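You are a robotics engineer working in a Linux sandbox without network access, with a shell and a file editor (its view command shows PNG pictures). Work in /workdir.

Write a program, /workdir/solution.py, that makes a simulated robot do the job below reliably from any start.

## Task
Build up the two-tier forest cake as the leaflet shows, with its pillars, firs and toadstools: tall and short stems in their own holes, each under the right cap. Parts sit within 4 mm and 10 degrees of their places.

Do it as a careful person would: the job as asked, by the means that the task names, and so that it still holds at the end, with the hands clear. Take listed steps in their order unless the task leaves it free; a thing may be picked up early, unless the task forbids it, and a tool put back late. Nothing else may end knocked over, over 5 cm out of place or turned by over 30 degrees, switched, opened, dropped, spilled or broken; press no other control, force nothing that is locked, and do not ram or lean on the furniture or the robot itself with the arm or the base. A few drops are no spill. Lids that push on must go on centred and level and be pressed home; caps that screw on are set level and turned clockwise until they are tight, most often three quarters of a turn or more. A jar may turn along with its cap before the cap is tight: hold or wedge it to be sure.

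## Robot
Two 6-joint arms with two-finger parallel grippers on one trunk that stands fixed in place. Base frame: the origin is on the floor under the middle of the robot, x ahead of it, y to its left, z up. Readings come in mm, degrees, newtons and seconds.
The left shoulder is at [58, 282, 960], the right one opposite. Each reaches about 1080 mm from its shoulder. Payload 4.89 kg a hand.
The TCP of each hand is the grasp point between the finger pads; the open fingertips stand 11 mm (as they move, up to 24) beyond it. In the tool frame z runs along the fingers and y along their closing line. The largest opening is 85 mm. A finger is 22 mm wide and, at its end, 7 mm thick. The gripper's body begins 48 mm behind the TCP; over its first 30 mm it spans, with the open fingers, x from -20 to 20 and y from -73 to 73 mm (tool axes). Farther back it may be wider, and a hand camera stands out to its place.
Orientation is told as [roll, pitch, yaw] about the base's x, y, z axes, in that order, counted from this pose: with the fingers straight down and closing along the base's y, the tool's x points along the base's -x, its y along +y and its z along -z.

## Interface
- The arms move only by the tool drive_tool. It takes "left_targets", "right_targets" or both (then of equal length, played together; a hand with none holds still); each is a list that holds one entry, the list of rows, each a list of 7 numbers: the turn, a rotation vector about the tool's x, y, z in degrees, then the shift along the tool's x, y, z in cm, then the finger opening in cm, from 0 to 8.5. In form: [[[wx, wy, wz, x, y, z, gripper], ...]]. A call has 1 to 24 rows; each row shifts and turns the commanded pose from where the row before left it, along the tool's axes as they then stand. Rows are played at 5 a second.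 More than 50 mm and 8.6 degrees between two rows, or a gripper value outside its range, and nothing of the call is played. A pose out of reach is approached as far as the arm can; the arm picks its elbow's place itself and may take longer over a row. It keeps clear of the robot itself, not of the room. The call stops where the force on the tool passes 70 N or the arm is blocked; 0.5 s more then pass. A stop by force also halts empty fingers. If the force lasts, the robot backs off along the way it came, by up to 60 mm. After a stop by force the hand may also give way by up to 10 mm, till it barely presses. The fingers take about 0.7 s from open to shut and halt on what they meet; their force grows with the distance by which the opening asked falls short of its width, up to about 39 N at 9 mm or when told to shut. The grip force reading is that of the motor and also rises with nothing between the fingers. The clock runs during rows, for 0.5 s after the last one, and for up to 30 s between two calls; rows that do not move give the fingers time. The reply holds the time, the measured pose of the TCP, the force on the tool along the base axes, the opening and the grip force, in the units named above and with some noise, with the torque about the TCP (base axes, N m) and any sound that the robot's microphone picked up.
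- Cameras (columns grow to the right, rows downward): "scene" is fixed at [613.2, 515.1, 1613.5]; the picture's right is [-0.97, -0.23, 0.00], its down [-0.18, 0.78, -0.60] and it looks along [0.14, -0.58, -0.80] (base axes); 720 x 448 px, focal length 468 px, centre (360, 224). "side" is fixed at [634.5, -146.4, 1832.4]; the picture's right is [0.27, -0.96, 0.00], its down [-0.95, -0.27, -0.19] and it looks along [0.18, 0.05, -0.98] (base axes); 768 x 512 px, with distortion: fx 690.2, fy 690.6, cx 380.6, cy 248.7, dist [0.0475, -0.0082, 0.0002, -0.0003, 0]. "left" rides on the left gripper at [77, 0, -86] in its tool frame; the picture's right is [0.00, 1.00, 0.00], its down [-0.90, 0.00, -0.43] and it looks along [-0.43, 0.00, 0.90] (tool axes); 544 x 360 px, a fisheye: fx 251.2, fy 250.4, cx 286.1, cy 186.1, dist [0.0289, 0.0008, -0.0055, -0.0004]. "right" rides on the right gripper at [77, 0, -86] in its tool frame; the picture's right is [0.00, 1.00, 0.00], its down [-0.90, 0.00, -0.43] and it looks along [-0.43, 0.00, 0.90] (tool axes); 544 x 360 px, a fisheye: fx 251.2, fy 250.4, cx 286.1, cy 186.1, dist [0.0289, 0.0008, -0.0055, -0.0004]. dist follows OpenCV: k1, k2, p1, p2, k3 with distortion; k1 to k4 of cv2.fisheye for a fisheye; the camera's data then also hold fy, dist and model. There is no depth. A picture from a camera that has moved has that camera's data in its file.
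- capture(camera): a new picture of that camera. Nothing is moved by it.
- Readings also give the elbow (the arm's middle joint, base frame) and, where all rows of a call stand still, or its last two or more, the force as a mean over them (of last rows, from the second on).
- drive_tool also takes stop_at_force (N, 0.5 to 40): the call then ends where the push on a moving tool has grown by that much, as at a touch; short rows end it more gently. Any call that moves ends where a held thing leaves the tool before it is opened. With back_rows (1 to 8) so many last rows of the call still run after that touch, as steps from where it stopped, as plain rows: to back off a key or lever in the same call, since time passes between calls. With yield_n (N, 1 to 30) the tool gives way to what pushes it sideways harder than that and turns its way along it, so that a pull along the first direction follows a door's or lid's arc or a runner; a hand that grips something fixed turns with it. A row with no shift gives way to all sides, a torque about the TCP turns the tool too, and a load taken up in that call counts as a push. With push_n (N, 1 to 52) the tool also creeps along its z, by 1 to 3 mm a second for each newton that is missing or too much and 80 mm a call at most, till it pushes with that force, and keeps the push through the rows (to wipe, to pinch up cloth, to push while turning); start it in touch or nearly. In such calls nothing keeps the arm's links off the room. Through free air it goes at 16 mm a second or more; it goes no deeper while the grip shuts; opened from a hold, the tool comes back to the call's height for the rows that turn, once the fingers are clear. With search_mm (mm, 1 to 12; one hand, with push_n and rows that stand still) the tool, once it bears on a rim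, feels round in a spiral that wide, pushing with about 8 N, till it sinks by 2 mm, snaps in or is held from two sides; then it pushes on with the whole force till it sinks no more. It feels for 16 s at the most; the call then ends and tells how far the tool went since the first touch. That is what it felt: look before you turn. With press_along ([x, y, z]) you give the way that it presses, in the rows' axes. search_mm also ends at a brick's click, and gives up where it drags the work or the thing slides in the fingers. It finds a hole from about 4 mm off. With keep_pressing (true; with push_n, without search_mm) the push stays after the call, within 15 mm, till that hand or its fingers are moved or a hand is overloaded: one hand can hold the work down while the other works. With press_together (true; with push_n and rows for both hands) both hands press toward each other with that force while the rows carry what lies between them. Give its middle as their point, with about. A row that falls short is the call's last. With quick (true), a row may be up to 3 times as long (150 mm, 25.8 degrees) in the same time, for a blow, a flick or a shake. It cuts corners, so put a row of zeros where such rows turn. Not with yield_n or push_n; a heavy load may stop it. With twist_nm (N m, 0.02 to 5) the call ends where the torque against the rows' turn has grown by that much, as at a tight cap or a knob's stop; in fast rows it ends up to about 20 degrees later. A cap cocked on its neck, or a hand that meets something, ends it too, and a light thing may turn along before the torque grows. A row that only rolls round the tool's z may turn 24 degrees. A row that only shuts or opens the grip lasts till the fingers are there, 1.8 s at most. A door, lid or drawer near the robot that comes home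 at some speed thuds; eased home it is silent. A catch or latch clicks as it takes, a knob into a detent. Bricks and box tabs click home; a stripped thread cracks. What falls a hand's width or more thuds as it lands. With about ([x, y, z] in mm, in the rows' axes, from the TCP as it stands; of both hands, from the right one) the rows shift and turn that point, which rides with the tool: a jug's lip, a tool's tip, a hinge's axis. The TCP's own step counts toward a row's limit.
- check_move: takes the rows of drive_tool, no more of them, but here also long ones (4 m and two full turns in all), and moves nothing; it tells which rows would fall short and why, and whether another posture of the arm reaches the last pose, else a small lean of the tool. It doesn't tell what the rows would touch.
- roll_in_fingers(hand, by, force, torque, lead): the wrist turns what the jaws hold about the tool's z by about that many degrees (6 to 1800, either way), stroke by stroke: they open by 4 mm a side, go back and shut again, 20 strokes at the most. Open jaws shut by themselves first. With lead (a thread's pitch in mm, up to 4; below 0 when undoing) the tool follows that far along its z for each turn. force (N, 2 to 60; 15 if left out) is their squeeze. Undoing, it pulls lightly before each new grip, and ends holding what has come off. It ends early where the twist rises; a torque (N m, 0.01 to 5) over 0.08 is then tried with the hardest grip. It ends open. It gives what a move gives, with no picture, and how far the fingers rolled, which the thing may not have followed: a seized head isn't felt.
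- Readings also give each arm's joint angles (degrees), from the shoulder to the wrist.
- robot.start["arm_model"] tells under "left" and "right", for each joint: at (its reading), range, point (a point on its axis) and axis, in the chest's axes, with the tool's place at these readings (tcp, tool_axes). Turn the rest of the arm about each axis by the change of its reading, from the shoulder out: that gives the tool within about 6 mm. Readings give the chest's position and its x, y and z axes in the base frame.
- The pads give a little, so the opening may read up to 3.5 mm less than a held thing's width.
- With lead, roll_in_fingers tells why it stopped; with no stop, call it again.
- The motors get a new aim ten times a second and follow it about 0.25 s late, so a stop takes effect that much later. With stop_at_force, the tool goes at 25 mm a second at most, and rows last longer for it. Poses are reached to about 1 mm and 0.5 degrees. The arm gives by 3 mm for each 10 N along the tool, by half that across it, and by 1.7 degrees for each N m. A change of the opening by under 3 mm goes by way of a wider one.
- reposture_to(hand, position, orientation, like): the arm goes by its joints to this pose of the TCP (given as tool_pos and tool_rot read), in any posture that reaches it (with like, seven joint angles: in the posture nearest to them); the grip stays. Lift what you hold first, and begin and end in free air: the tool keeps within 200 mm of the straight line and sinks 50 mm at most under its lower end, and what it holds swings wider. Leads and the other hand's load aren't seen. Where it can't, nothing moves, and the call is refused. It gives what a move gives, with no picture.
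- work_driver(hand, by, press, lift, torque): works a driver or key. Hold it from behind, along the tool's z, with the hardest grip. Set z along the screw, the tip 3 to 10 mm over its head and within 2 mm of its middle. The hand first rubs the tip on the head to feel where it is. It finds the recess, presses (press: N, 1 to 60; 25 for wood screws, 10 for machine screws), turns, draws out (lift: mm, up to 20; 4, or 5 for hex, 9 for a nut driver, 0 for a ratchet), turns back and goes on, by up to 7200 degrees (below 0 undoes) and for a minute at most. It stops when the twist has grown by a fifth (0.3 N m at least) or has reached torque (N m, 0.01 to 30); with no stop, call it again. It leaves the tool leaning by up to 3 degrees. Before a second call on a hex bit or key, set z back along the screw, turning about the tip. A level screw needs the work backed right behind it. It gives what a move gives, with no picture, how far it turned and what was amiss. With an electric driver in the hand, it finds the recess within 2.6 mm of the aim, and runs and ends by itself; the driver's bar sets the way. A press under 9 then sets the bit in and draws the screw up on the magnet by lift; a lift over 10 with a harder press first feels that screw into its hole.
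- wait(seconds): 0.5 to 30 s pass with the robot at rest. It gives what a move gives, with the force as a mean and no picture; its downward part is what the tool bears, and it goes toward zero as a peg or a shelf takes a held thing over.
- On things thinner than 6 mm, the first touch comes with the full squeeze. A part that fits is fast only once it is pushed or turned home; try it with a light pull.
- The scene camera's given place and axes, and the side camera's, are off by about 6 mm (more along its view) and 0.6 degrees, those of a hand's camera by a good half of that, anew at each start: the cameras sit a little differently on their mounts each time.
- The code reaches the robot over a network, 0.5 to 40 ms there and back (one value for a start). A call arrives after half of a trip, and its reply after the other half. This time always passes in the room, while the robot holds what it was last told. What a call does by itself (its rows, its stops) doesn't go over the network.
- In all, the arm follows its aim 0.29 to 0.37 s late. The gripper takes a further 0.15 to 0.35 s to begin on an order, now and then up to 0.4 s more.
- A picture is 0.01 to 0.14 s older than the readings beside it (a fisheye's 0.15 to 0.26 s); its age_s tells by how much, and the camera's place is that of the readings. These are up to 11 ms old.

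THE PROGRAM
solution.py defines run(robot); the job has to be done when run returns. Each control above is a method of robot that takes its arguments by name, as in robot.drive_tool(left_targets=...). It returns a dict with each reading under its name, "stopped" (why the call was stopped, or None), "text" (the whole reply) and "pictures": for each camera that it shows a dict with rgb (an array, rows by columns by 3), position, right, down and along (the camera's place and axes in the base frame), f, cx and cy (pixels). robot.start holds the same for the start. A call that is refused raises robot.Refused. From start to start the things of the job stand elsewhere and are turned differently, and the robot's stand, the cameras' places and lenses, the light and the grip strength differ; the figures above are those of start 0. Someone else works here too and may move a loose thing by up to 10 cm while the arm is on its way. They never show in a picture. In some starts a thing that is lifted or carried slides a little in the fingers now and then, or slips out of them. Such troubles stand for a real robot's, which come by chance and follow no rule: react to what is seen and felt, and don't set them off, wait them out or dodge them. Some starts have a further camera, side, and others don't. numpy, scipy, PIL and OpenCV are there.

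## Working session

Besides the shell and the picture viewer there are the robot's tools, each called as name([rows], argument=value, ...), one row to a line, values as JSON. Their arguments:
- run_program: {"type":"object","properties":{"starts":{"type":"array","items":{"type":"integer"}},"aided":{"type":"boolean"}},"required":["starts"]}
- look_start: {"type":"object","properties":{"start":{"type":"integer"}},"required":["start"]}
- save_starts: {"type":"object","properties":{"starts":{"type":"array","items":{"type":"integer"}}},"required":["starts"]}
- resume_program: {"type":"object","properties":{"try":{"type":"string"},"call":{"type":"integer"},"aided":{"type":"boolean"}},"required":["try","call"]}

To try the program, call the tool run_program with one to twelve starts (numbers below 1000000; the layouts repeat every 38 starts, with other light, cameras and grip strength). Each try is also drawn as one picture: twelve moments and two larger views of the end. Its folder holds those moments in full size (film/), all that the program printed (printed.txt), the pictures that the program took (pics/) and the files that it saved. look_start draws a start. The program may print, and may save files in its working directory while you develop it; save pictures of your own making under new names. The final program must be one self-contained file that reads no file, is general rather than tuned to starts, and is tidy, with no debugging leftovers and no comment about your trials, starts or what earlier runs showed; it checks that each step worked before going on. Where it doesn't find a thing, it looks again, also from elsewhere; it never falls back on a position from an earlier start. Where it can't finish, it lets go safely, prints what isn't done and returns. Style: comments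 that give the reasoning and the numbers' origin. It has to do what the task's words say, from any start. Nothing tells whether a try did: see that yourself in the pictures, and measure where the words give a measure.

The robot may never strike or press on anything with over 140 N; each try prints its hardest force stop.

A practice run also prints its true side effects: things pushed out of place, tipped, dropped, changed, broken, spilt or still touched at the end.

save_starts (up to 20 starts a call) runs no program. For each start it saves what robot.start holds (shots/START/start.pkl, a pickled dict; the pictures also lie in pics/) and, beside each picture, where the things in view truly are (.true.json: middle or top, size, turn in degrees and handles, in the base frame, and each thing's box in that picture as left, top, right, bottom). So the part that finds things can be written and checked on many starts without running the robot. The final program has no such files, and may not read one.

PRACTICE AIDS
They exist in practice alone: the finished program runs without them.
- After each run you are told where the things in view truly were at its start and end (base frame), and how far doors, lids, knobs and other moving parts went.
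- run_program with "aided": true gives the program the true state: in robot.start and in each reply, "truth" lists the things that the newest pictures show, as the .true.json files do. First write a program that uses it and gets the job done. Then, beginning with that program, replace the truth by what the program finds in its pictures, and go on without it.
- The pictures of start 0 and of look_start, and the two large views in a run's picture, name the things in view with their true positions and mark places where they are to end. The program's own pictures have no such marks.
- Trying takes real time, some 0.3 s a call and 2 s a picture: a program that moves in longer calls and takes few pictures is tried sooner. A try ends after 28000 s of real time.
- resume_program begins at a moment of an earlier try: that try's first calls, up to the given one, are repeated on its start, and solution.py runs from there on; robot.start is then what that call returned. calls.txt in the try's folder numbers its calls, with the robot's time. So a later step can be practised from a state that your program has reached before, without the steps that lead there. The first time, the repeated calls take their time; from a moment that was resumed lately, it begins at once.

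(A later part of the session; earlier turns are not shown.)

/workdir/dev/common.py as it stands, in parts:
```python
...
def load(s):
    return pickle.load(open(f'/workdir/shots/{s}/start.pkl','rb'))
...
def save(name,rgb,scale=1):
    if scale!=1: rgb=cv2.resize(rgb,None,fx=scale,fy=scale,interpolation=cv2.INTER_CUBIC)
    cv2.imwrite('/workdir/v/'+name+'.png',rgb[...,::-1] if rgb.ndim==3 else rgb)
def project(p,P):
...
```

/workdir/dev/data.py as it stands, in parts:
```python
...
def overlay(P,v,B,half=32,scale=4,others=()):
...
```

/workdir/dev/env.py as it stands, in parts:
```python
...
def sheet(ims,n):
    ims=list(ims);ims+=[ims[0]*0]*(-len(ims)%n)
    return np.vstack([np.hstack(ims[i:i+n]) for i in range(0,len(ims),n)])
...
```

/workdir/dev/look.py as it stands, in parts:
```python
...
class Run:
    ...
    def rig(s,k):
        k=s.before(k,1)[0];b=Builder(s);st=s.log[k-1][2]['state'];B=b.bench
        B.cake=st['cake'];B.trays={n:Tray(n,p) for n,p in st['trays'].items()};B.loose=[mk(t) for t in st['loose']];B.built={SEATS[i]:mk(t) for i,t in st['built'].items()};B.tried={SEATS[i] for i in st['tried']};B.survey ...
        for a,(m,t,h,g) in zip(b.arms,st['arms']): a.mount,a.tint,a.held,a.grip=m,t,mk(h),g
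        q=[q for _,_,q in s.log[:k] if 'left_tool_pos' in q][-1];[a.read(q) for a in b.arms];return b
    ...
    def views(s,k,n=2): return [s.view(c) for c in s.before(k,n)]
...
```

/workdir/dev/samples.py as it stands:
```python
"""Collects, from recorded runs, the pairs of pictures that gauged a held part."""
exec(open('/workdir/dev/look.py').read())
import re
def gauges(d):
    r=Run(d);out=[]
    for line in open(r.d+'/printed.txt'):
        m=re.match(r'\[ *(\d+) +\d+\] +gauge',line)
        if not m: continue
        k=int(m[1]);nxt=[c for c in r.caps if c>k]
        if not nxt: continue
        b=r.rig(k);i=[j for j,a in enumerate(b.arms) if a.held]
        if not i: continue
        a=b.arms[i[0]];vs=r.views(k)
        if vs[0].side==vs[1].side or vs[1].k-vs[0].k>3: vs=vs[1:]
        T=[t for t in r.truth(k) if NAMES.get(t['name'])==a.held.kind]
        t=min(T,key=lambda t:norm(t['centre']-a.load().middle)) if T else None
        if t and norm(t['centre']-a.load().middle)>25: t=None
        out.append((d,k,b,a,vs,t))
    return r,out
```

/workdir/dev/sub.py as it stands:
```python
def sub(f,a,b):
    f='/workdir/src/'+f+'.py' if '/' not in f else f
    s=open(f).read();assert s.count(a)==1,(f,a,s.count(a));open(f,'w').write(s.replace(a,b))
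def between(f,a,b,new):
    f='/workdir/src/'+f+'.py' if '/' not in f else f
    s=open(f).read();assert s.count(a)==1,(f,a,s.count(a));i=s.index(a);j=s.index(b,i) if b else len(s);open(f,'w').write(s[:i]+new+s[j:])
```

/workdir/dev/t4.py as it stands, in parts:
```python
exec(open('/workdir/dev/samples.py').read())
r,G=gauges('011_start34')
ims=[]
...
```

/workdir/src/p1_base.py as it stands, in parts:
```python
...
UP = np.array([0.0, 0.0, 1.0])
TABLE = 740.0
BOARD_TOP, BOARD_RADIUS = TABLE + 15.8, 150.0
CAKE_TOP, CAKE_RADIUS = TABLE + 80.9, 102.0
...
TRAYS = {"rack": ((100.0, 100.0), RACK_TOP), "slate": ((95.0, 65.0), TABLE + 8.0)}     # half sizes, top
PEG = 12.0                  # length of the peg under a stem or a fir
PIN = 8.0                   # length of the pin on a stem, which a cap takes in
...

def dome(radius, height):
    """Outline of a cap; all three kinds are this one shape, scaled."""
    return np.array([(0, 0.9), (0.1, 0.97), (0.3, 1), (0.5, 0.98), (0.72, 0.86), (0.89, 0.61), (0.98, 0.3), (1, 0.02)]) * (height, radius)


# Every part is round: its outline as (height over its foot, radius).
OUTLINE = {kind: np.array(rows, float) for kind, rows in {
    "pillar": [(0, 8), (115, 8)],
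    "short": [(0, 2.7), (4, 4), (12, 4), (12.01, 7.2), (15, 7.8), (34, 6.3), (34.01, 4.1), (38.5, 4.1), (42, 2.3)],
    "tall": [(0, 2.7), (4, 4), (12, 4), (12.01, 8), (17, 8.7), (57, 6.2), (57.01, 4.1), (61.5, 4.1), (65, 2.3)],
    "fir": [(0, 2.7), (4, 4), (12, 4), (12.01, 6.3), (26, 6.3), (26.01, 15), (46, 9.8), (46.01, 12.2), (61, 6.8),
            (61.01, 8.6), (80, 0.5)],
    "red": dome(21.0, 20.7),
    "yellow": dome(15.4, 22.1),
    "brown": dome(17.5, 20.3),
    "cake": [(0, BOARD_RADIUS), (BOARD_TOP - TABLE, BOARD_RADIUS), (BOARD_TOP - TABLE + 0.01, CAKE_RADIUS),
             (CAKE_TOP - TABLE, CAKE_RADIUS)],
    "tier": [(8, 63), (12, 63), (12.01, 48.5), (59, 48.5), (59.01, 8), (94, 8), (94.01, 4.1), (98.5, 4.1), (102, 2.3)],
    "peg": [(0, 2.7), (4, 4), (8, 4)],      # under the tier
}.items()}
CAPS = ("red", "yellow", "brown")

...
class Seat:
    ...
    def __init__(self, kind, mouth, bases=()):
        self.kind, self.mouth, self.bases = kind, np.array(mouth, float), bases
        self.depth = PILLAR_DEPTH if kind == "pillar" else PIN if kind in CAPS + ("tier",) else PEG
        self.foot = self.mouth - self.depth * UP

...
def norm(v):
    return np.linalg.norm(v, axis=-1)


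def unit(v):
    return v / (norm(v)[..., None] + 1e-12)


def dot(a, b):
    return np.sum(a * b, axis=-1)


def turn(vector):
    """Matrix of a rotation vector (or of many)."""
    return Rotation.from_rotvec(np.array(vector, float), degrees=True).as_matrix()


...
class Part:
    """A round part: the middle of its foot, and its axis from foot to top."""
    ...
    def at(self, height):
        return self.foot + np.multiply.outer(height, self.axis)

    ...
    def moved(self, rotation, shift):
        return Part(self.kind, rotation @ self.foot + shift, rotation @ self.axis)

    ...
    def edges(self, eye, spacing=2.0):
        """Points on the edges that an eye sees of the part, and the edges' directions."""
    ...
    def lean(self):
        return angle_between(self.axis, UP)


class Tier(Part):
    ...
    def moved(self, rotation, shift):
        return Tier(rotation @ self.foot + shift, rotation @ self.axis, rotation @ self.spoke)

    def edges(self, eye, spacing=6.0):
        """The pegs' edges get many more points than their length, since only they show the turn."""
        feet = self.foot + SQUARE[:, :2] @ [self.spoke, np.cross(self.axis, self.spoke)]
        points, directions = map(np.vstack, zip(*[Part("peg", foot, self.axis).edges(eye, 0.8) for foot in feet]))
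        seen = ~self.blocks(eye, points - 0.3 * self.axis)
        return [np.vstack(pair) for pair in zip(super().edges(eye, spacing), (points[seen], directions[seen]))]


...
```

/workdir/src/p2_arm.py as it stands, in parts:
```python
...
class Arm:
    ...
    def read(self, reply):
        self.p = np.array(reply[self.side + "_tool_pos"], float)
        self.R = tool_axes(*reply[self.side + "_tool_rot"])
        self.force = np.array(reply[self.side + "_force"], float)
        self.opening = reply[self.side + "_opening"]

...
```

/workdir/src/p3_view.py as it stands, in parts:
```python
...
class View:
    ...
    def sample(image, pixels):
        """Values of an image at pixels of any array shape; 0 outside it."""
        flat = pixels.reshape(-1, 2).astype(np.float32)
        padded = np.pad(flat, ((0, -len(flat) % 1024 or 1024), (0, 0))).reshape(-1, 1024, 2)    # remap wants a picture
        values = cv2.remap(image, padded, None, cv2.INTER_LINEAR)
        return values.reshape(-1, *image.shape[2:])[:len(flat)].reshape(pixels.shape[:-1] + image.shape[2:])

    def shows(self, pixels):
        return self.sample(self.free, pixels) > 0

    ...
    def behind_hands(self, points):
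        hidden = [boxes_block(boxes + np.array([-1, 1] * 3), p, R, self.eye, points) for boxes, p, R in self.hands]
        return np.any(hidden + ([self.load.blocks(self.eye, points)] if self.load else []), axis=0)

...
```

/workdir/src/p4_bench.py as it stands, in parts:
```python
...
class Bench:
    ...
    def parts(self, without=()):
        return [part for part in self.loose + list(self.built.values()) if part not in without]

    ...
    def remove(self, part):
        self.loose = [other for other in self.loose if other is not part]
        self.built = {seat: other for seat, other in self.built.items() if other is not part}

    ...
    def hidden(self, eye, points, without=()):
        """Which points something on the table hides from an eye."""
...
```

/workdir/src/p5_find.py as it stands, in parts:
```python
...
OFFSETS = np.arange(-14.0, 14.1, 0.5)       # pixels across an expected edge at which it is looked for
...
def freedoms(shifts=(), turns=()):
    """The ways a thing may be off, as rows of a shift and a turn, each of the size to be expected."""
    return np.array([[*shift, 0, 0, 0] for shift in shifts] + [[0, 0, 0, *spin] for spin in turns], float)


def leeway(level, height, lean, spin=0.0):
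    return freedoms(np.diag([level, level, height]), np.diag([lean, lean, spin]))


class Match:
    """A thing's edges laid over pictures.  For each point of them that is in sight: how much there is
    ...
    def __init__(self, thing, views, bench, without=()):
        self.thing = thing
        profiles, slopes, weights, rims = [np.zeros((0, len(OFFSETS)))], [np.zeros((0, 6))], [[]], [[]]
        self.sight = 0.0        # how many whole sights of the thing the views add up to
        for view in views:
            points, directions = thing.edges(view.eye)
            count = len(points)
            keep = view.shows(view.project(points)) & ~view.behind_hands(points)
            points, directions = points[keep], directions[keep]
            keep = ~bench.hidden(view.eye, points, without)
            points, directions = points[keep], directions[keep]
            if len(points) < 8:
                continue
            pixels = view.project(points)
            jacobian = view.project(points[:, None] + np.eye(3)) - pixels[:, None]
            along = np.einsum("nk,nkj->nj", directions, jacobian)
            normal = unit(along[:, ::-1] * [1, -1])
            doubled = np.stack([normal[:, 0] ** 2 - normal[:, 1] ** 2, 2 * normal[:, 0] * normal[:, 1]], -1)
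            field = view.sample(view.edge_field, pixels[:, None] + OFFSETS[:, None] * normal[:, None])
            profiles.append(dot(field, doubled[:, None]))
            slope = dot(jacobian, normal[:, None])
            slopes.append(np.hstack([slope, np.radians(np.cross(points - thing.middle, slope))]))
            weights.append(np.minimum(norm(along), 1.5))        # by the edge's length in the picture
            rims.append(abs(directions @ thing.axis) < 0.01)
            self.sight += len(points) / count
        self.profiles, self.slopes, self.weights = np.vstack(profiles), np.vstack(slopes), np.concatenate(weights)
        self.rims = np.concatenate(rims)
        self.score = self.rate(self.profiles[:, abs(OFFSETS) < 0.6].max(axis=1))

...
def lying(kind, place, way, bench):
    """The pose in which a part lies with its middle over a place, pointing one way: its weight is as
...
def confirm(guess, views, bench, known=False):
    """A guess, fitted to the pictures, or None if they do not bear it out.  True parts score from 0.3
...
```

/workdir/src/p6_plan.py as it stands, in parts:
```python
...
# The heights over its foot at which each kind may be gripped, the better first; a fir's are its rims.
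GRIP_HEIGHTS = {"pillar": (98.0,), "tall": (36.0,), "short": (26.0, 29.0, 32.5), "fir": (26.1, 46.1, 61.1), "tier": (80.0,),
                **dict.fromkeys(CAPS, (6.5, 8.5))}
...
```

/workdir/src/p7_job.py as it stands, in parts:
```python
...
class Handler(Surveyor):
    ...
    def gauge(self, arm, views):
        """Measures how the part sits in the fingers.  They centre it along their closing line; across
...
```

View /workdir/v/a.png

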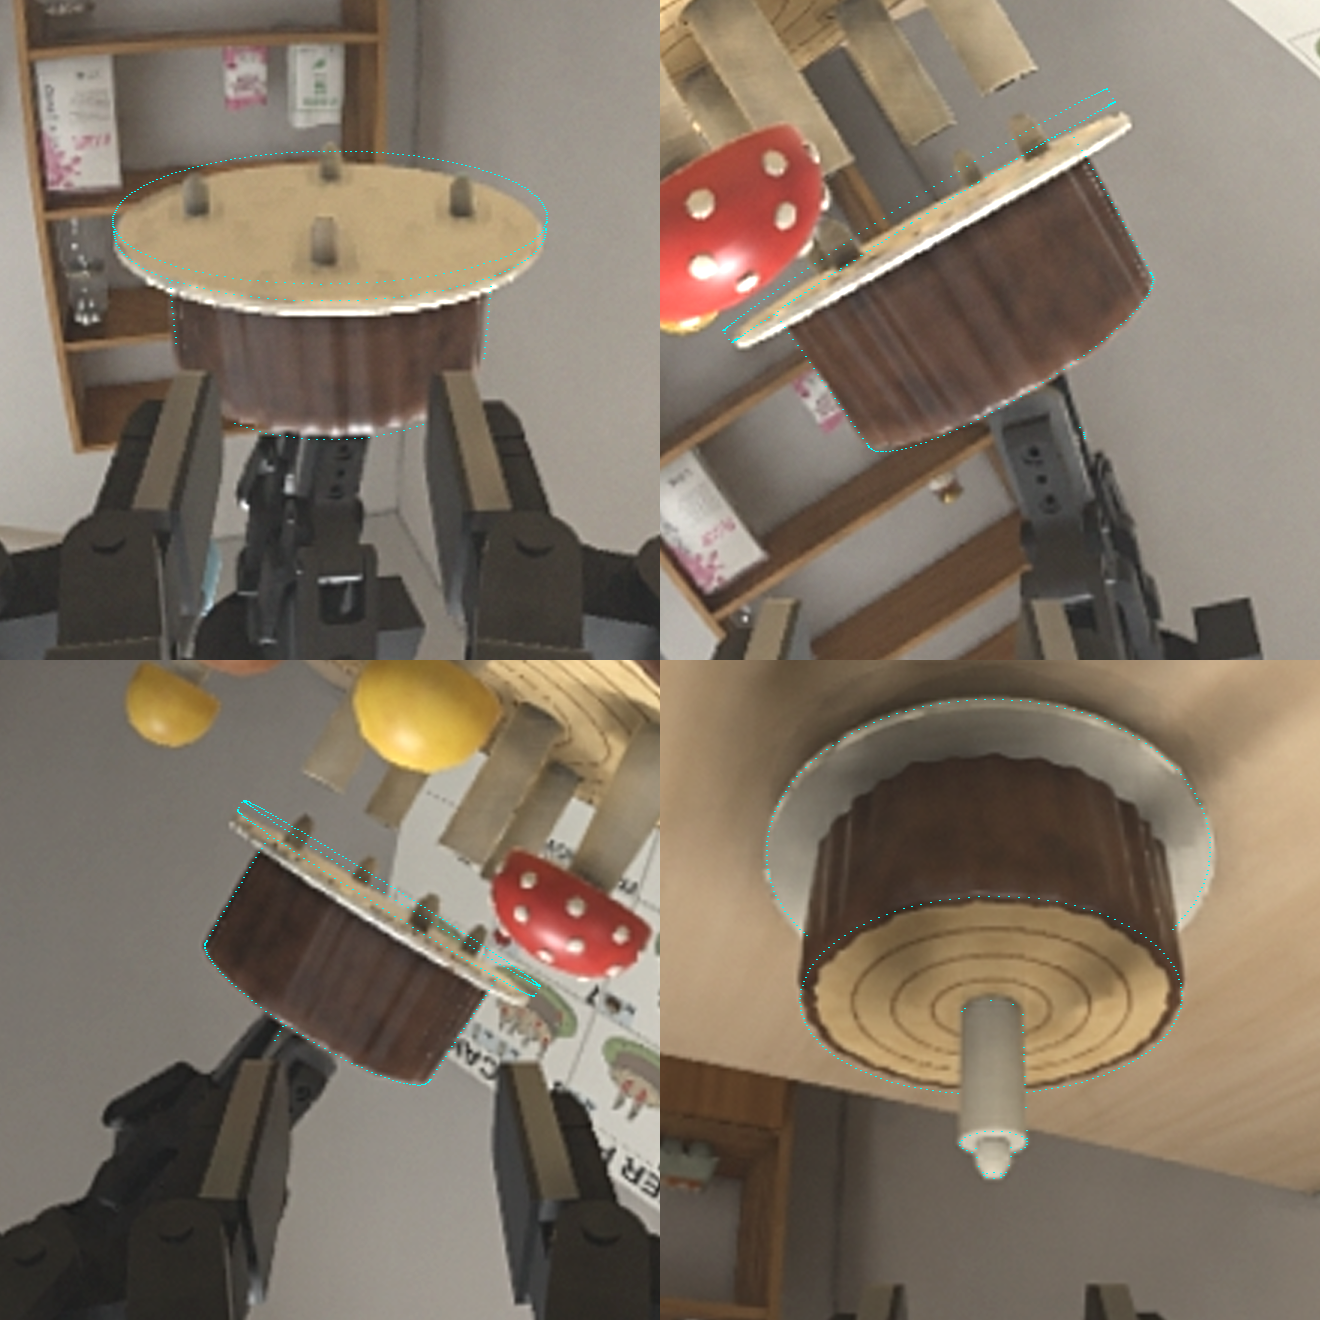

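```bash
cd /workdir; cat > dev/outline.py <<'E'
exec(open('/workdir/dev/samples.py').read())
import copy
OUTLINE['tier']=np.array([(12, 63), (15, 63), (15.01, 48.5), (59, 48.5), (59.01, 8), (94, 8), (94.01, 4.1), (98.5, 4.1), (102, 2.3)])
OUTLINE['peg']=np.array([(0,2.7),(4,4),(12,4.)])
def picks(r):
    out=[]
    for line in open(r.d+'/printed.txt'):
        m=re.match(r'\[ *(\d+) +\d+\] +got',line)
        if not m: continue
        k=int(m[1]);nxt=[c for c in r.caps if c>k]
        if not nxt: continue
        b=r.rig(k);vs=r.views(k);b2=r.rig(nxt[0]);held=[a.held for a in b2.arms if a.held]
        if not held: continue
        a=[a for a in b.arms if a.side==vs[1].side][0]
        P=min([p for p in b.bench.parts() if p.kind==held[0].kind],key=lambda p:norm((p.middle-a.p)[:2]))
        b.bench.remove(P);out.append((P,vs,b.bench))
    return out
S=collections.defaultdict(list)
kinds=sys.argv[1:]
for d in ('011_start34','011_start0','011_start37','011_start26'):
    r,G=gauges(d)
    for _,k,b,a,vs,t in G:
        if a.held.kind not in kinds or len(vs)<2 or a.held.kind=='red' and k>1100: continue
        try: b.gauge(a,vs)
        except Trouble: continue
        for v in vs: v.load=None
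        P=a.load();P=Part(P.kind,P.foot,P.axis);x,y,z=a.R.T
        if P.kind=='tier' and t: P.foot=np.array(t['centre'])-51*P.axis
        S[P.kind].append([P,vs,b.bench,freedoms([3*x,3*z,.5*y],[5*y,2*np.cross(y,P.axis)]),t])
    for P,vs,B in picks(r):
        if P.kind not in kinds or len(S[P.kind])>40: continue
        if P.lean<5 and P.kind not in CAPS: P.foot[2]=round(P.foot[2]/4)*4 if P.foot[2]<760 else P.foot[2]
        S[P.kind].append([P,vs,B,leeway(2,.1,1) if P.lean<5 else leeway(2,2,3,3),None])
def rows(P,v,B):
    points,directions=P.edges(v.eye,1.0 if P.kind!='tier' else 2)
    keep=v.shows(v.project(points))&~v.behind_hands(points)&~B.hidden(v.eye,points,[P]);points,directions=points[keep],directions[keep]
    if len(points)<8: return None
    pixels=v.project(points);jac=v.project(points[:,None]+np.eye(3))-pixels[:,None]
    along=np.einsum('nk,nkj->nj',directions,jac);normal=unit(along[:,::-1]*[1,-1])
    doubled=np.stack([normal[:,0]**2-normal[:,1]**2,2*normal[:,0]*normal[:,1]],-1)
    prof=dot(v.sample(v.edge_field,pixels[:,None]+OFFSETS[:,None]*normal[:,None]),doubled[:,None]);slope=dot(jac,normal[:,None])
    h=(points-P.foot)@P.axis;rad=points-P.at(h);rr=norm(rad);sp=unit(rad);O=P.outline
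    A,Bv=O[:-1],np.diff(O,axis=0);q=np.stack([h,rr],-1)[:,None]-A;t=(dot(q,Bv)/dot(Bv,Bv)).clip(0,1);seg=norm(q-t[...,None]*Bv).argmin(1);t=t[np.arange(len(t)),seg]
    W=np.zeros((len(h),len(O)));W[np.arange(len(h)),seg]=1-t;W[np.arange(len(h)),seg+1]+=t
    return prof,np.hstack([slope,np.radians(np.cross(points-P.middle,slope))]),np.hstack([W*(slope@P.axis)[:,None],W*dot(slope,sp)[:,None]]),np.minimum(norm(along),1.5)
for kind,L in S.items():
    O=OUTLINE[kind];n=len(O);O0=O.copy()
    tie=np.eye(2*n)
    for k in range(n-1):
        if O[k+1,0]-O[k,0]<.1: tie[k+1]=tie[k]
    if O[0,0]==0: tie[0]=0
    for it in range(10):
        H=np.eye(2*n)/1.5**2;g=np.zeros(2*n);back=[]
        for P,vs,B,ways,t in L:
            R=[x for x in (rows(P,v,B) for v in vs) if x]
            if not R: back.append(None);continue
            prof,Jp,Jo,w=[np.concatenate(c) for c in zip(*R)]
            pull=prof.clip(0)**2*np.exp(-.5*(OFFSETS/(2.2 if it<4 else 1.2))**2);mass=pull.sum(1)+1e-9;e=pull@OFFSETS/mass;w=.15*w*mass/(mass+1)
            Jp=Jp@ways.T;Jo=Jo@tie;Hp=(Jp.T*w)@Jp+np.eye(len(ways));C=(Jp.T*w)@Jo;gp=(Jp.T*w)@e;Hi=np.linalg.inv(Hp)
            H+=(Jo.T*w)@Jo-C.T@Hi@C;g+=(Jo.T*w)@e-C.T@Hi@gp;back.append((Hi,gp,C))
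        x=np.linalg.solve(H,g)*1.3;O+=(tie@x).reshape(2,n).T
        for s,bk in zip(L,back):
            if bk:
                st=1.3*(bk[0]@(bk[1]-bk[2]@x/1.3))@s[3];P=s[0];Rm=turn(st[3:]);s[0]=P.moved(Rm,P.middle-Rm@P.middle+st[:3])
    sd=np.sqrt(np.diag(tie@np.linalg.inv(H)@tie.T)).reshape(2,n).T
    print(kind,len(L),'score',np.mean([Match(s[0],s[1],s[2]).score for s in L]).round(3));print(np.hstack([O0,O,sd]))
E
time python3 dev/outline.py fir tier short tall pillar brown yellow red
```

```text
pillar 33 score 0.611
[[  0.     8.     0.     7.38   0.     0.04]
 [115.     8.   114.72   7.83   0.08   0.03]]
short 23 score 0.515
[[ 0.    2.7   0.    1.66  0.    0.25]
 [ 4.    4.    4.37  3.59  0.65  0.2 ]
 [12.    4.   12.84  3.02  0.18  0.36]
 [12.01  7.2  12.85  7.29  0.18  0.12]
 [15.    7.8  20.14  7.67  1.13  0.12]
 [34.    6.3  34.64  6.22  0.14  0.07]
 [34.01  4.1  34.65  4.04  0.14  0.11]
 [38.5   4.1  39.74  4.1   0.45  0.15]
 [42.    2.3  42.59  2.27  0.17  0.12]]
tall 12 score 0.56
[[ 0.    2.7   0.    1.93  0.    0.3 ]
 [ 4.    4.    3.85  3.64  0.82  0.25]
 [12.    4.   12.54  3.46  0.22  0.4 ]
 [12.01  8.   12.55  8.18  0.22  0.14]
 [17.    8.7  18.12  8.79  1.1   0.11]
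 [57.    6.2  57.75  6.31  0.16  0.09]
 [57.01  4.1  57.76  6.11  0.16  0.13]
 [61.5   4.1  64.67  3.01  0.86  0.5 ]
 [65.    2.3  66.77  0.99  0.32  0.39]]
brown 16 score 0.695
[[ 0.   15.75  0.   16.35  0.    0.13]
 [ 2.03 16.97  0.93 16.91  0.54  0.2 ]
 [ 6.09 17.5   5.01 17.45  1.3   0.17]
 [10.15 17.15  9.78 17.43  0.65  0.18]
 [14.62 15.05 13.84 15.62  0.43  0.3 ]
 [18.07 10.67 18.03 10.68  0.51  0.81]
 [19.89  5.25 19.49  6.87  0.54  1.35]
 [20.3   0.35 20.8   0.4   1.02  1.49]]
yellow 13 score 0.762
[[ 0.   13.86  0.   14.36  0.    0.13]
 [ 2.21 14.94  1.7  15.2   0.59  0.19]
 [ 6.63 15.4   7.   15.49  1.44  0.19]
 [11.05 15.09  9.58 15.41  0.96  0.23]
 [15.91 13.24 15.03 13.6   0.45  0.28]
 [19.67  9.39 20.19  8.32  0.41  0.55]
 [21.66  4.62 21.05  4.24  0.76  1.47]
 [22.1   0.31 22.01  0.32  0.72  1.47]]
red 38 score 0.627
[[ 0.   18.9   0.   19.78  0.    0.06]
 [ 2.07 20.37  2.19 20.24  1.22  0.2 ]
 [ 6.21 21.    7.1  20.73  0.61  0.07]
 [10.35 20.58  9.46 20.23  0.91  0.31]
 [14.9  18.06 13.27 18.65  0.21  0.16]
 [18.42 12.81 18.26 11.38  0.26  0.52]
 [20.29  6.3  19.49  6.04  0.47  1.46]
 [20.7   0.42 20.73  0.38  0.55  1.47]]
fir 33 score 0.534
[[ 0.    2.7   0.    1.78  0.    0.24]
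 [ 4.    4.    3.06  3.74  0.53  0.2 ]
 [12.    4.   12.6   4.29  0.16  0.32]
 [12.01  6.3  12.61  6.61  0.16  0.12]
 [26.    6.3  24.85  5.68  0.12  0.31]
 [26.01 15.   24.86 14.71  0.12  0.06]
 [46.    9.8  43.64 11.87  0.12  0.13]
 [46.01 12.2  43.65 12.44  0.12  0.07]
 [61.    6.8  58.51  6.54  0.13  0.18]
 [61.01  8.6  58.52  8.89  0.13  0.06]
 [80.    0.5  78.95  0.46  0.31  0.15]]
tier 7 score 0.619
[[ 12.    63.    13.04  62.66   0.22   0.12]
 [ 15.    63.    15.63  63.08   0.21   0.09]
 [ 15.01  48.5   15.64  48.29   0.21   0.11]
 [ 59.    48.5   57.71  47.64   0.19   0.08]
 [ 59.01   8.    57.72   7.79   0.19   0.18]
 [ 94.     8.    94.09   7.74   0.25   0.18]
 [ 94.01   4.1   94.1    3.78   0.25   0.23]
 [ 98.5    4.1   99.62   3.7    0.66   0.31]
 [102.     2.3  102.13   1.71   0.39   0.35]]
real	2m4.352s
user	2m39.039s
sys	0m2.634s
```

```bash
cd /workdir; python3 - <<'E'
exec(open('/workdir/dev/sub.py').read())
between('p1_base','def dome(','CAPS = (','''def dome(radius, height):
    """Outline of a cap; all three kinds are this one shape, scaled."""
    return np.array([(0, 0.935), (0.1, 0.975), (0.3, 1), (0.47, 0.99), (0.67, 0.89), (0.89, 0.58), (0.96, 0.3), (1, 0.02)]) * (height, radius)


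# Every part is round: its outline as (height over its foot, radius).
PEG_OUTLINE = [(0, 2.0), (3.5, 3.8), (PEG, 3.9)]
OUTLINE = {kind: np.array(rows, float) for kind, rows in {
    "pillar": [(0, 7.8), (115, 7.8)],
    "short": PEG_OUTLINE + [(12.01, 7.3), (18, 7.7), (34, 6.2), (34.01, 4), (39, 4), (42, 2.2)],
    "tall": PEG_OUTLINE + [(12.01, 8.2), (17.5, 8.8), (57, 6.3), (57.01, 4), (62, 4), (65, 2.2)],
    "fir": PEG_OUTLINE + [(12.01, 6.5), (24.5, 6), (24.51, 14.7), (43.3, 10.5), (43.31, 12.4), (58.2, 6.5), (58.21, 8.9), (78.6, 0.5)],
    "red": dome(20.8, 20.7),
    "yellow": dome(15.5, 22.0),
    "brown": dome(17.5, 20.3),
    "cake": [(0, BOARD_RADIUS), (BOARD_TOP - TABLE, BOARD_RADIUS), (BOARD_TOP - TABLE + 0.01, CAKE_RADIUS),
             (CAKE_TOP - TABLE, CAKE_RADIUS)],
    "tier": [(12.5, 62.8), (15.5, 62.8), (15.51, 48.3), (57.8, 47.7), (57.81, 7.8), (94, 7.8), (94.01, 4), (99, 4), (102, 2.2)],
    "peg": PEG_OUTLINE,     # under the tier
}.items()}
''')
sub('p1_base','PIN if kind in CAPS + ("tier",) else PEG','PIN if kind in CAPS else PEG')
sub('p1_base','under a stem or a fir','under a stem, a fir or the tier')
sub('p6_plan','(26.1, 46.1, 61.1)','(24.6, 43.4, 58.3)')
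s=open('dev/outline.py').read()
s='\n'.join(l for l in s.split('\n') if not l.startswith("OUTLINE["))
s+='''
if 'fir' in S:
    L=[s for s in S['fir']]
    c=sorted(((Match(s[0],[v],s[2]).score*Match(s[0],[v],s[2]).sight*(1-abs(unit(v.eye-s[0].middle)@s[0].axis))/norm(v.eye-s[0].middle),i,j) for i,s in enumerate(L) for j,v in enumerate(s[1])),reverse=True)
    save('a',sheet([overlay(L[i][0],L[i][1][j],L[i][2],half=75,scale=3) for _,i,j in c[:18:3]],3))
'''
open('dev/outline.py','w').write(s)
E
time python3 dev/outline.py fir
```

```text
fir 33 score 0.532
[[ 0.    2.    0.    1.76  0.    0.24]
 [ 3.5   3.8   3.03  3.73  0.52  0.2 ]
 [12.    3.9  12.61  4.29  0.16  0.32]
 [12.01  6.5  12.62  6.62  0.16  0.12]
 [24.5   6.   24.83  5.67  0.12  0.31]
 [24.51 14.7  24.84 14.7   0.12  0.06]
 [43.3  10.5  43.63 11.88  0.12  0.13]
 [43.31 12.4  43.64 12.45  0.12  0.07]
 [58.2   6.5  58.5   6.54  0.13  0.18]
 [58.21  8.9  58.51  8.9   0.13  0.06]
 [78.6   0.5  78.93  0.46  0.31  0.15]]
real	0m36.724s
user	0m45.627s
sys	0m0.644s
```

View /workdir/v/a.png

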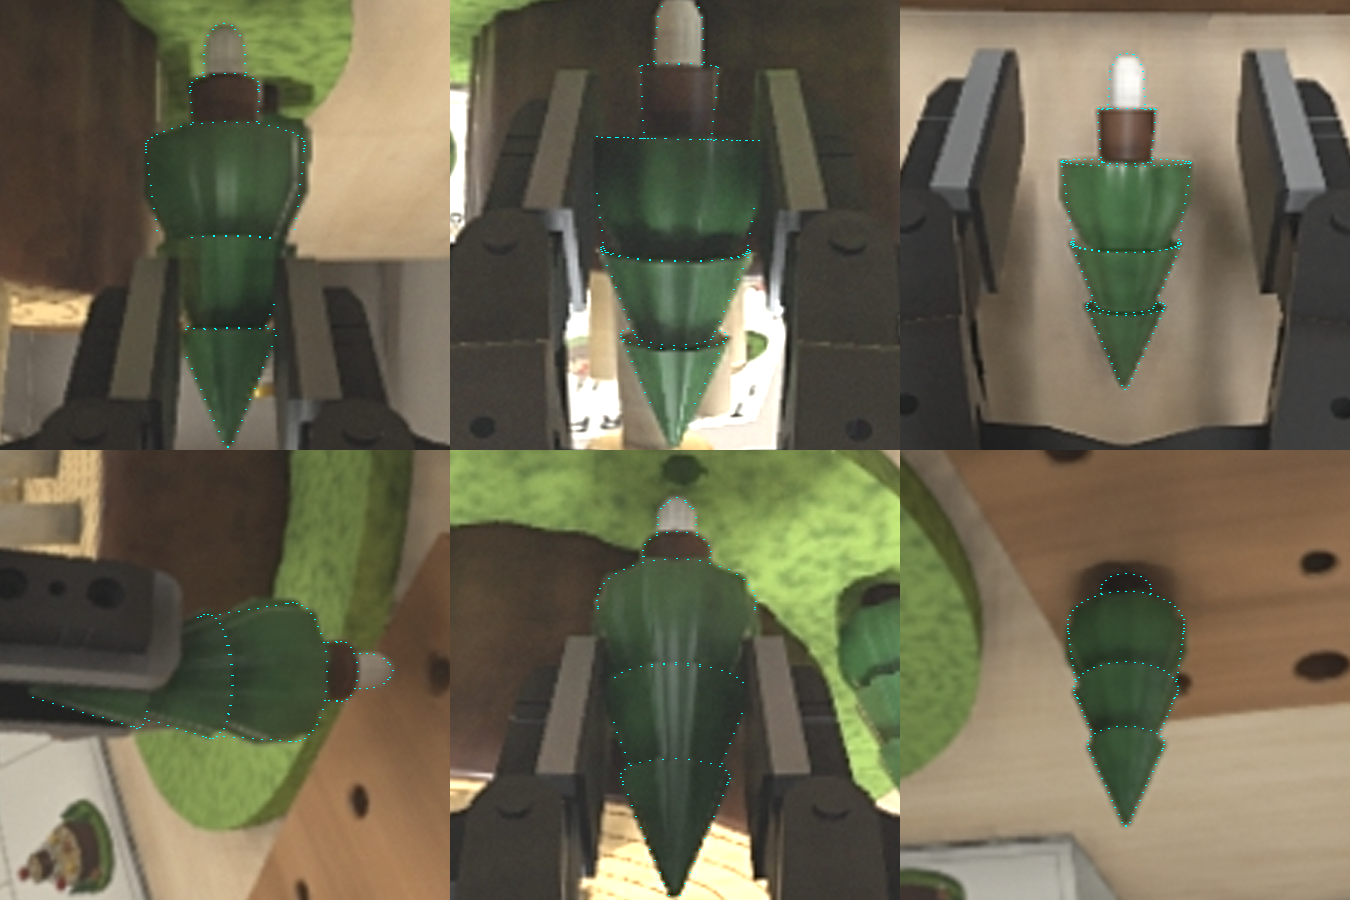

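```bash
cd /workdir; python3 - <<'E'
exec(open('/workdir/dev/sub.py').read())
sub('p1_base','(24.51, 14.7), (43.3, 10.5), (43.31, 12.4), (58.2, 6.5), (58.21, 8.9), (78.6, 0.5)]','(24.51, 14.6), (35, 13.3), (43.3, 10.3), (43.31, 12.3),\n                          (58.2, 6.5), (58.21, 8.9), (78.6, 0.5)]')
E
python3 dev/outline.py fir
cat > dev/gcache.py <<'E'
exec(open('/workdir/dev/samples.py').read())
def evalg(runs,kinds=None,show=True):
    E=collections.defaultdict(list);out=[]
    for d in runs:
        r,G=gauges(d)
        for _,k,b,a,vs,t in G:
            if kinds and a.held.kind not in kinds or a.held.kind=='red' and k>1100: continue
            before=a.load()
            try: b.gauge(a,vs)
            except Trouble: print(d,k,'TROUBLE');continue
            P=a.load();out.append((d,k,b,a,vs,t,P))
            for v in vs: v.load=None
            if t:
                e=(P.middle-t['centre']);x=unit(np.cross(a.R[:,1],UP));E[P.kind].append([e@x*np.sign(x@a.R[:,0]),e@a.R[:,1],e[2],P.lean-t.get('tilt',0)])
                if show and (norm(e[:2])>1.8 or abs(P.lean-t.get('tilt',0))>4): print(d,k,P.kind,len(vs),np.array(E[P.kind][-1]),'lean',round(P.lean))
    for k,e in E.items(): print(k,len(e),'median',np.median(e,0),'rms',np.sqrt(np.mean(np.square(e),0)))
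    return out
ALL=('011_start34','011_start0','011_start37','011_start26')
E
cat > dev/t4.py <<'E'
exec(open('/workdir/dev/gcache.py').read())
evalg(ALL)
E
time python3 dev/t4.py
```

```text
fir 33 score 0.552
[[ 0.    2.    0.    1.83  0.    0.24]
 [ 3.5   3.8   3.02  3.73  0.54  0.21]
 [12.    3.9  12.48  4.29  0.16  0.34]
 [12.01  6.5  12.49  6.56  0.16  0.11]
 [24.5   6.   24.49  5.74  0.13  0.3 ]
 [24.51 14.6  24.5  14.38  0.13  0.08]
 [35.   13.3  31.44 14.61  0.54  0.11]
 [43.3  10.3  43.56 10.34  0.12  0.23]
 [43.31 12.3  43.57 12.45  0.12  0.07]
 [58.2   6.5  58.44  6.55  0.13  0.17]
 [58.21  8.9  58.45  8.91  0.13  0.07]
 [78.6   0.5  78.87  0.46  0.31  0.15]]
011_start0 441 brown 2 [-0.19 -0.04  0.54  8.04] lean 9
011_start0 461 brown 2 [0.2  0.2  1.23 7.4 ] lean 9
011_start0 469 brown 2 [ 0.93  0.83 -0.32 -9.32] lean 3
011_start0 525 yellow 2 [-1.55  0.45  0.78 -6.85] lean 2
011_start26 176 pillar 2 [2.13 0.45 0.89 1.11] lean 1
011_start26 349 short 1 [ -6.83  -0.28   1.78 -15.64] lean 78
011_start26 354 short 1 [-3.83  0.08 -0.84  6.01] lean 116
pillar 17 median [-0.48 -0.26  0.61  0.41] rms [1.16 0.45 1.05 0.56]
short 13 median [-0.42 -0.18  0.3  -0.75] rms [2.26 0.31 0.94 4.77]
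tall 6 median [-0.28  0.2   0.69 -0.32] rms [0.71 0.33 0.76 0.83]
brown 10 median [-0.28 -0.04  0.89  1.61] rms [0.63 0.43 0.96 4.77]
yellow 7 median [-0.19 -0.27  0.69  0.78] rms [0.84 0.35 0.67 2.93]
tier 5 median [ 0.34 -0.68  0.84 -0.1 ] rms [0.6  0.57 1.   0.62]
red 7 median [ 0.58 -0.09  0.7   0.72] rms [0.69 0.25 0.69 1.09]
real	1m40.821s
user	2m18.257s
sys	0m0.680s
```

```bash
cd /workdir; python3 - <<'E'
exec(open('/workdir/dev/sub.py').read())
sub('p1_base','(24.51, 14.6), (35, 13.3), (43.3, 10.3), (43.31, 12.3),\n                          (58.2, 6.5), (58.21, 8.9), (78.6, 0.5)]','(24.51, 14.4), (31.4, 14.5), (43.4, 10.3), (43.41, 12.4),\n                          (58.3, 6.5), (58.31, 8.9), (78.7, 0.5)]')
sub('p6_plan','(24.6, 43.4, 58.3)','(28.0, 43.5, 58.4)')
E
cat > dev/t4.py <<'E'
exec(open('/workdir/dev/gcache.py').read())
ims=[]
for d,ks in (('011_start0',(441,461,469,525)),('011_start26',(349,354))):
    r,G=gauges(d)
    for _,k,b,a,vs,t in G:
        if k not in ks: continue
        P0=a.load();b.gauge(a,vs);P=a.load()
        for v in vs: v.load=None
        print(k,t['tilt'],P0.lean.round(),P.lean.round(),P.foot-P0.foot,Match(P0,vs,b.bench).score.round(2),Match(P,vs,b.bench).score.round(2),[(v.eye-P.middle).round() for v in vs])
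        ims+=[overlay(P,v,b.bench,half=55,scale=3,others=[P0]) for v in (vs*2)[:2]]
save('a',sheet(ims,4))
E
time python3 dev/t4.py
```

```text
441 1 0.0 9.0 [1.07 0.19 1.05] 0.41 0.63 [array([-65., 251.,  60.]), array([-56., -56.,  96.])]
461 2 0.0 9.0 [1.23 1.04 0.88] 0.54 0.62 [array([-265.,   -2.,   62.]), array([46., 60., 97.])]
469 12 0.0 3.0 [ 0.39 -0.5   0.32] 0.48 0.59 [array([-260.,    1.,   62.]), array([ 38.,  44., 110.])]
525 9 0.0 2.0 [ 0.66 -0.5   0.14] 0.63 0.68 [array([-252.,   68.,   60.]), array([-32.,  81.,  83.])]
349 94 94.0 78.0 [ 0.19 -6.09 -4.59] 0.12 0.26 [array([ 3., 90., 99.])]
354 110 94.0 116.0 [0.37 4.3  4.02] 0.16 0.33 [array([  3., 112.,  73.])]
real	0m6.781s
user	0m6.401s
sys	0m0.501s
```

View /workdir/v/a.png

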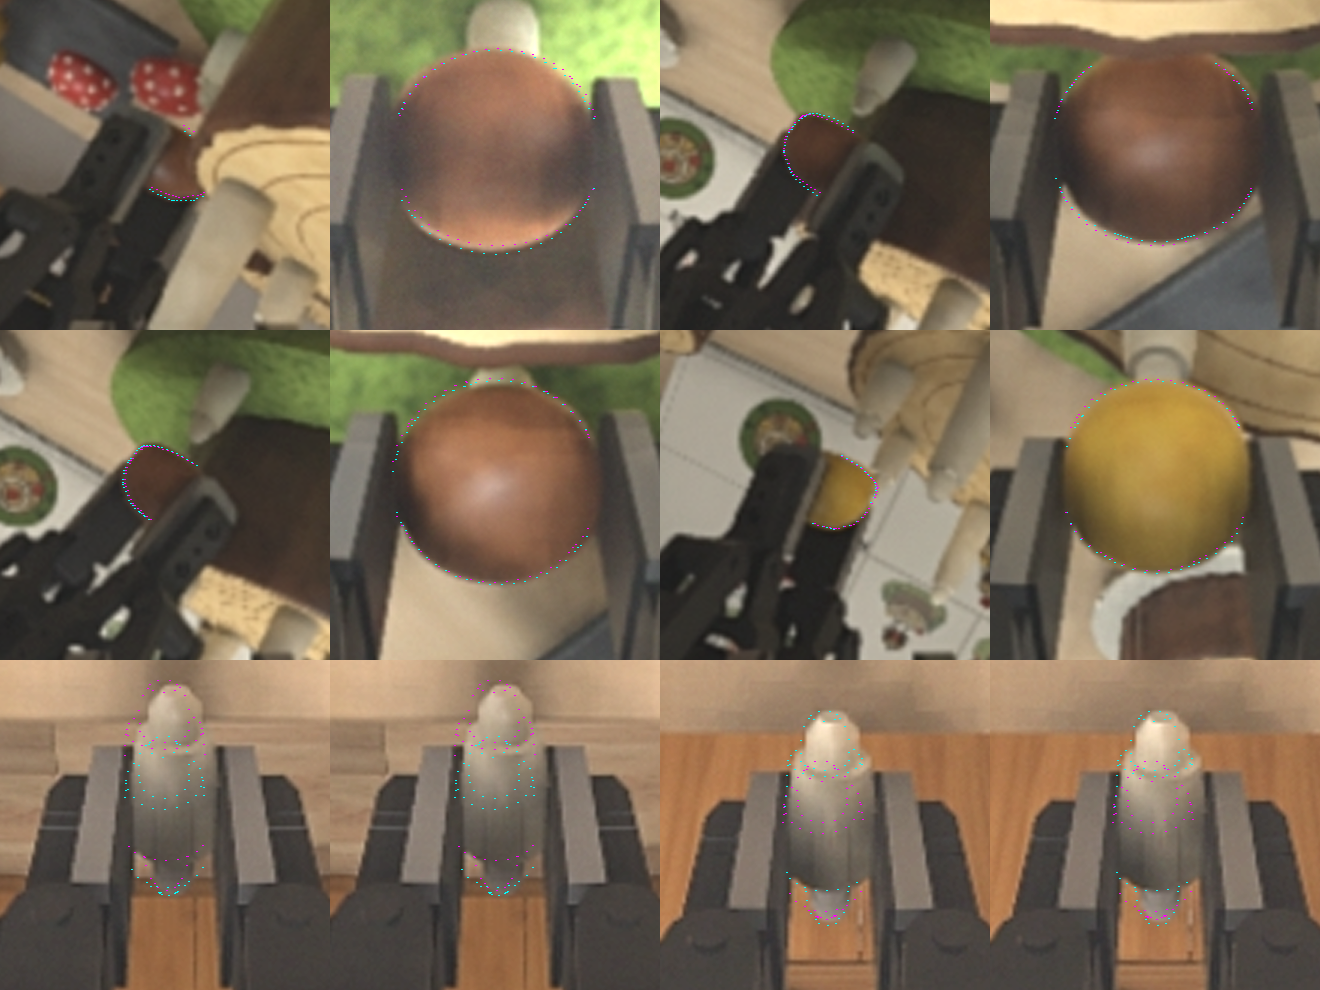

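```bash
cd /workdir; cat > dev/t4.py <<'E'
exec(open('/workdir/dev/gcache.py').read())
ims=[]
for d,ks in (('011_start26',(274,296,338)),('011_start34',(295,320,345))):
    r=Run(d)
    for k in ks:
        b=r.rig(k);vs=r.views(k);a=[a for a in b.arms if a.side==vs[1].side][0];B=b.bench
        P=min([p for p in B.loose if p.kind=='short'],key=lambda p:norm((p.middle-a.p)[:2]));B.remove(P)
        t=min([t for t in r.start['truth'] if 'short' in t['name']],key=lambda t:norm(t['centre']-P.middle));print(d,k,t,P.middle,P.axis)
        G=[P,lying('short',P.middle,unit(-P.axis*[1,1,0]),B)];F=[confirm(g,vs,B,True) for g in G]
        for f in F: print('   ',f and (f.middle,f.axis,round(f.score,2),[round(Match(f,[v],B).score,2) for v in vs],[round(Match(f,[v],B).sight,2) for v in vs]))
        ims+=[overlay(F[0] or G[0],v,B,half=42,scale=4,others=[F[1] or G[1]]) for v in vs]
save('a',sheet(ims,4))
E
time python3 dev/t4.py
```

```text
011_start26 274 {'name': 'short toadstool stem', 'centre': [693.0, 63.0, 747.0], 'size': [16.0, 16.0, 42.0], 'yaw': -89.0, 'tilt': 93, 'foot_top_z': [735.0, 760.0]} [691.89  63.17 747.81] [-1.    0.02 -0.07]
    None
    None
011_start26 296 {'name': 'short toadstool stem', 'centre': [693.0, 63.0, 747.0], 'size': [16.0, 16.0, 42.0], 'yaw': -89.0, 'tilt': 93, 'foot_top_z': [735.0, 760.0]} [692.17  62.52 747.81] [-1.    0.04 -0.07]
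    (array([693.29,  61.81, 747.77]), array([-1.  ,  0.01, -0.09]), np.float64(0.37), [np.float64(0.21), np.float64(0.5)], [1.0, 1.0])
    None
011_start26 338 {'name': 'short toadstool stem', 'centre': [767.0, -21.0, 747.0], 'size': [16.0, 16.0, 42.0], 'yaw': 175.0, 'tilt': 93, 'foot_top_z': [736.0, 758.0]} [765.82 -22.24 747.51] [-0.08 -0.99 -0.07]
    (array([766.64, -21.01, 747.83]), array([-0.08, -0.99, -0.08]), np.float64(0.51), [np.float64(0.39), np.float64(0.64)], [1.0, 0.88])
    (array([766.14, -25.05, 748.99]), array([0.1 , 0.99, 0.08]), np.float64(0.35), [np.float64(0.26), np.float64(0.42)], [0.91, 0.84])
011_start34 295 {'name': 'short toadstool stem', 'centre': [718.0, 172.0, 747.0], 'size': [16.0, 16.0, 42.0], 'yaw': -92.0, 'tilt': 93, 'foot_top_z': [736.0, 758.0]} [718.44 171.78 747.78] [-0.97  0.21 -0.07]
    None
    None
011_start34 320 {'name': 'short toadstool stem', 'centre': [718.0, 172.0, 747.0], 'size': [16.0, 16.0, 42.0], 'yaw': -92.0, 'tilt': 93, 'foot_top_z': [736.0, 758.0]} [717.9  171.54 747.83] [-0.97  0.23 -0.07]
    None
    None
011_start34 345 {'name': 'short toadstool stem', 'centre': [718.0, 172.0, 747.0], 'size': [16.0, 16.0, 42.0], 'yaw': -92.0, 'tilt': 93, 'foot_top_z': [736.0, 758.0]} [717.69 172.12 747.55] [-0.97  0.23 -0.07]
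    (array([718.51, 171.62, 747.76]), array([-0.97,  0.21, -0.08]), np.float64(0.44), [np.float64(0.2), np.float64(0.62)], [1.0, 1.0])
    None
real	0m1.484s
user	0m1.606s
sys	0m0.078s
```

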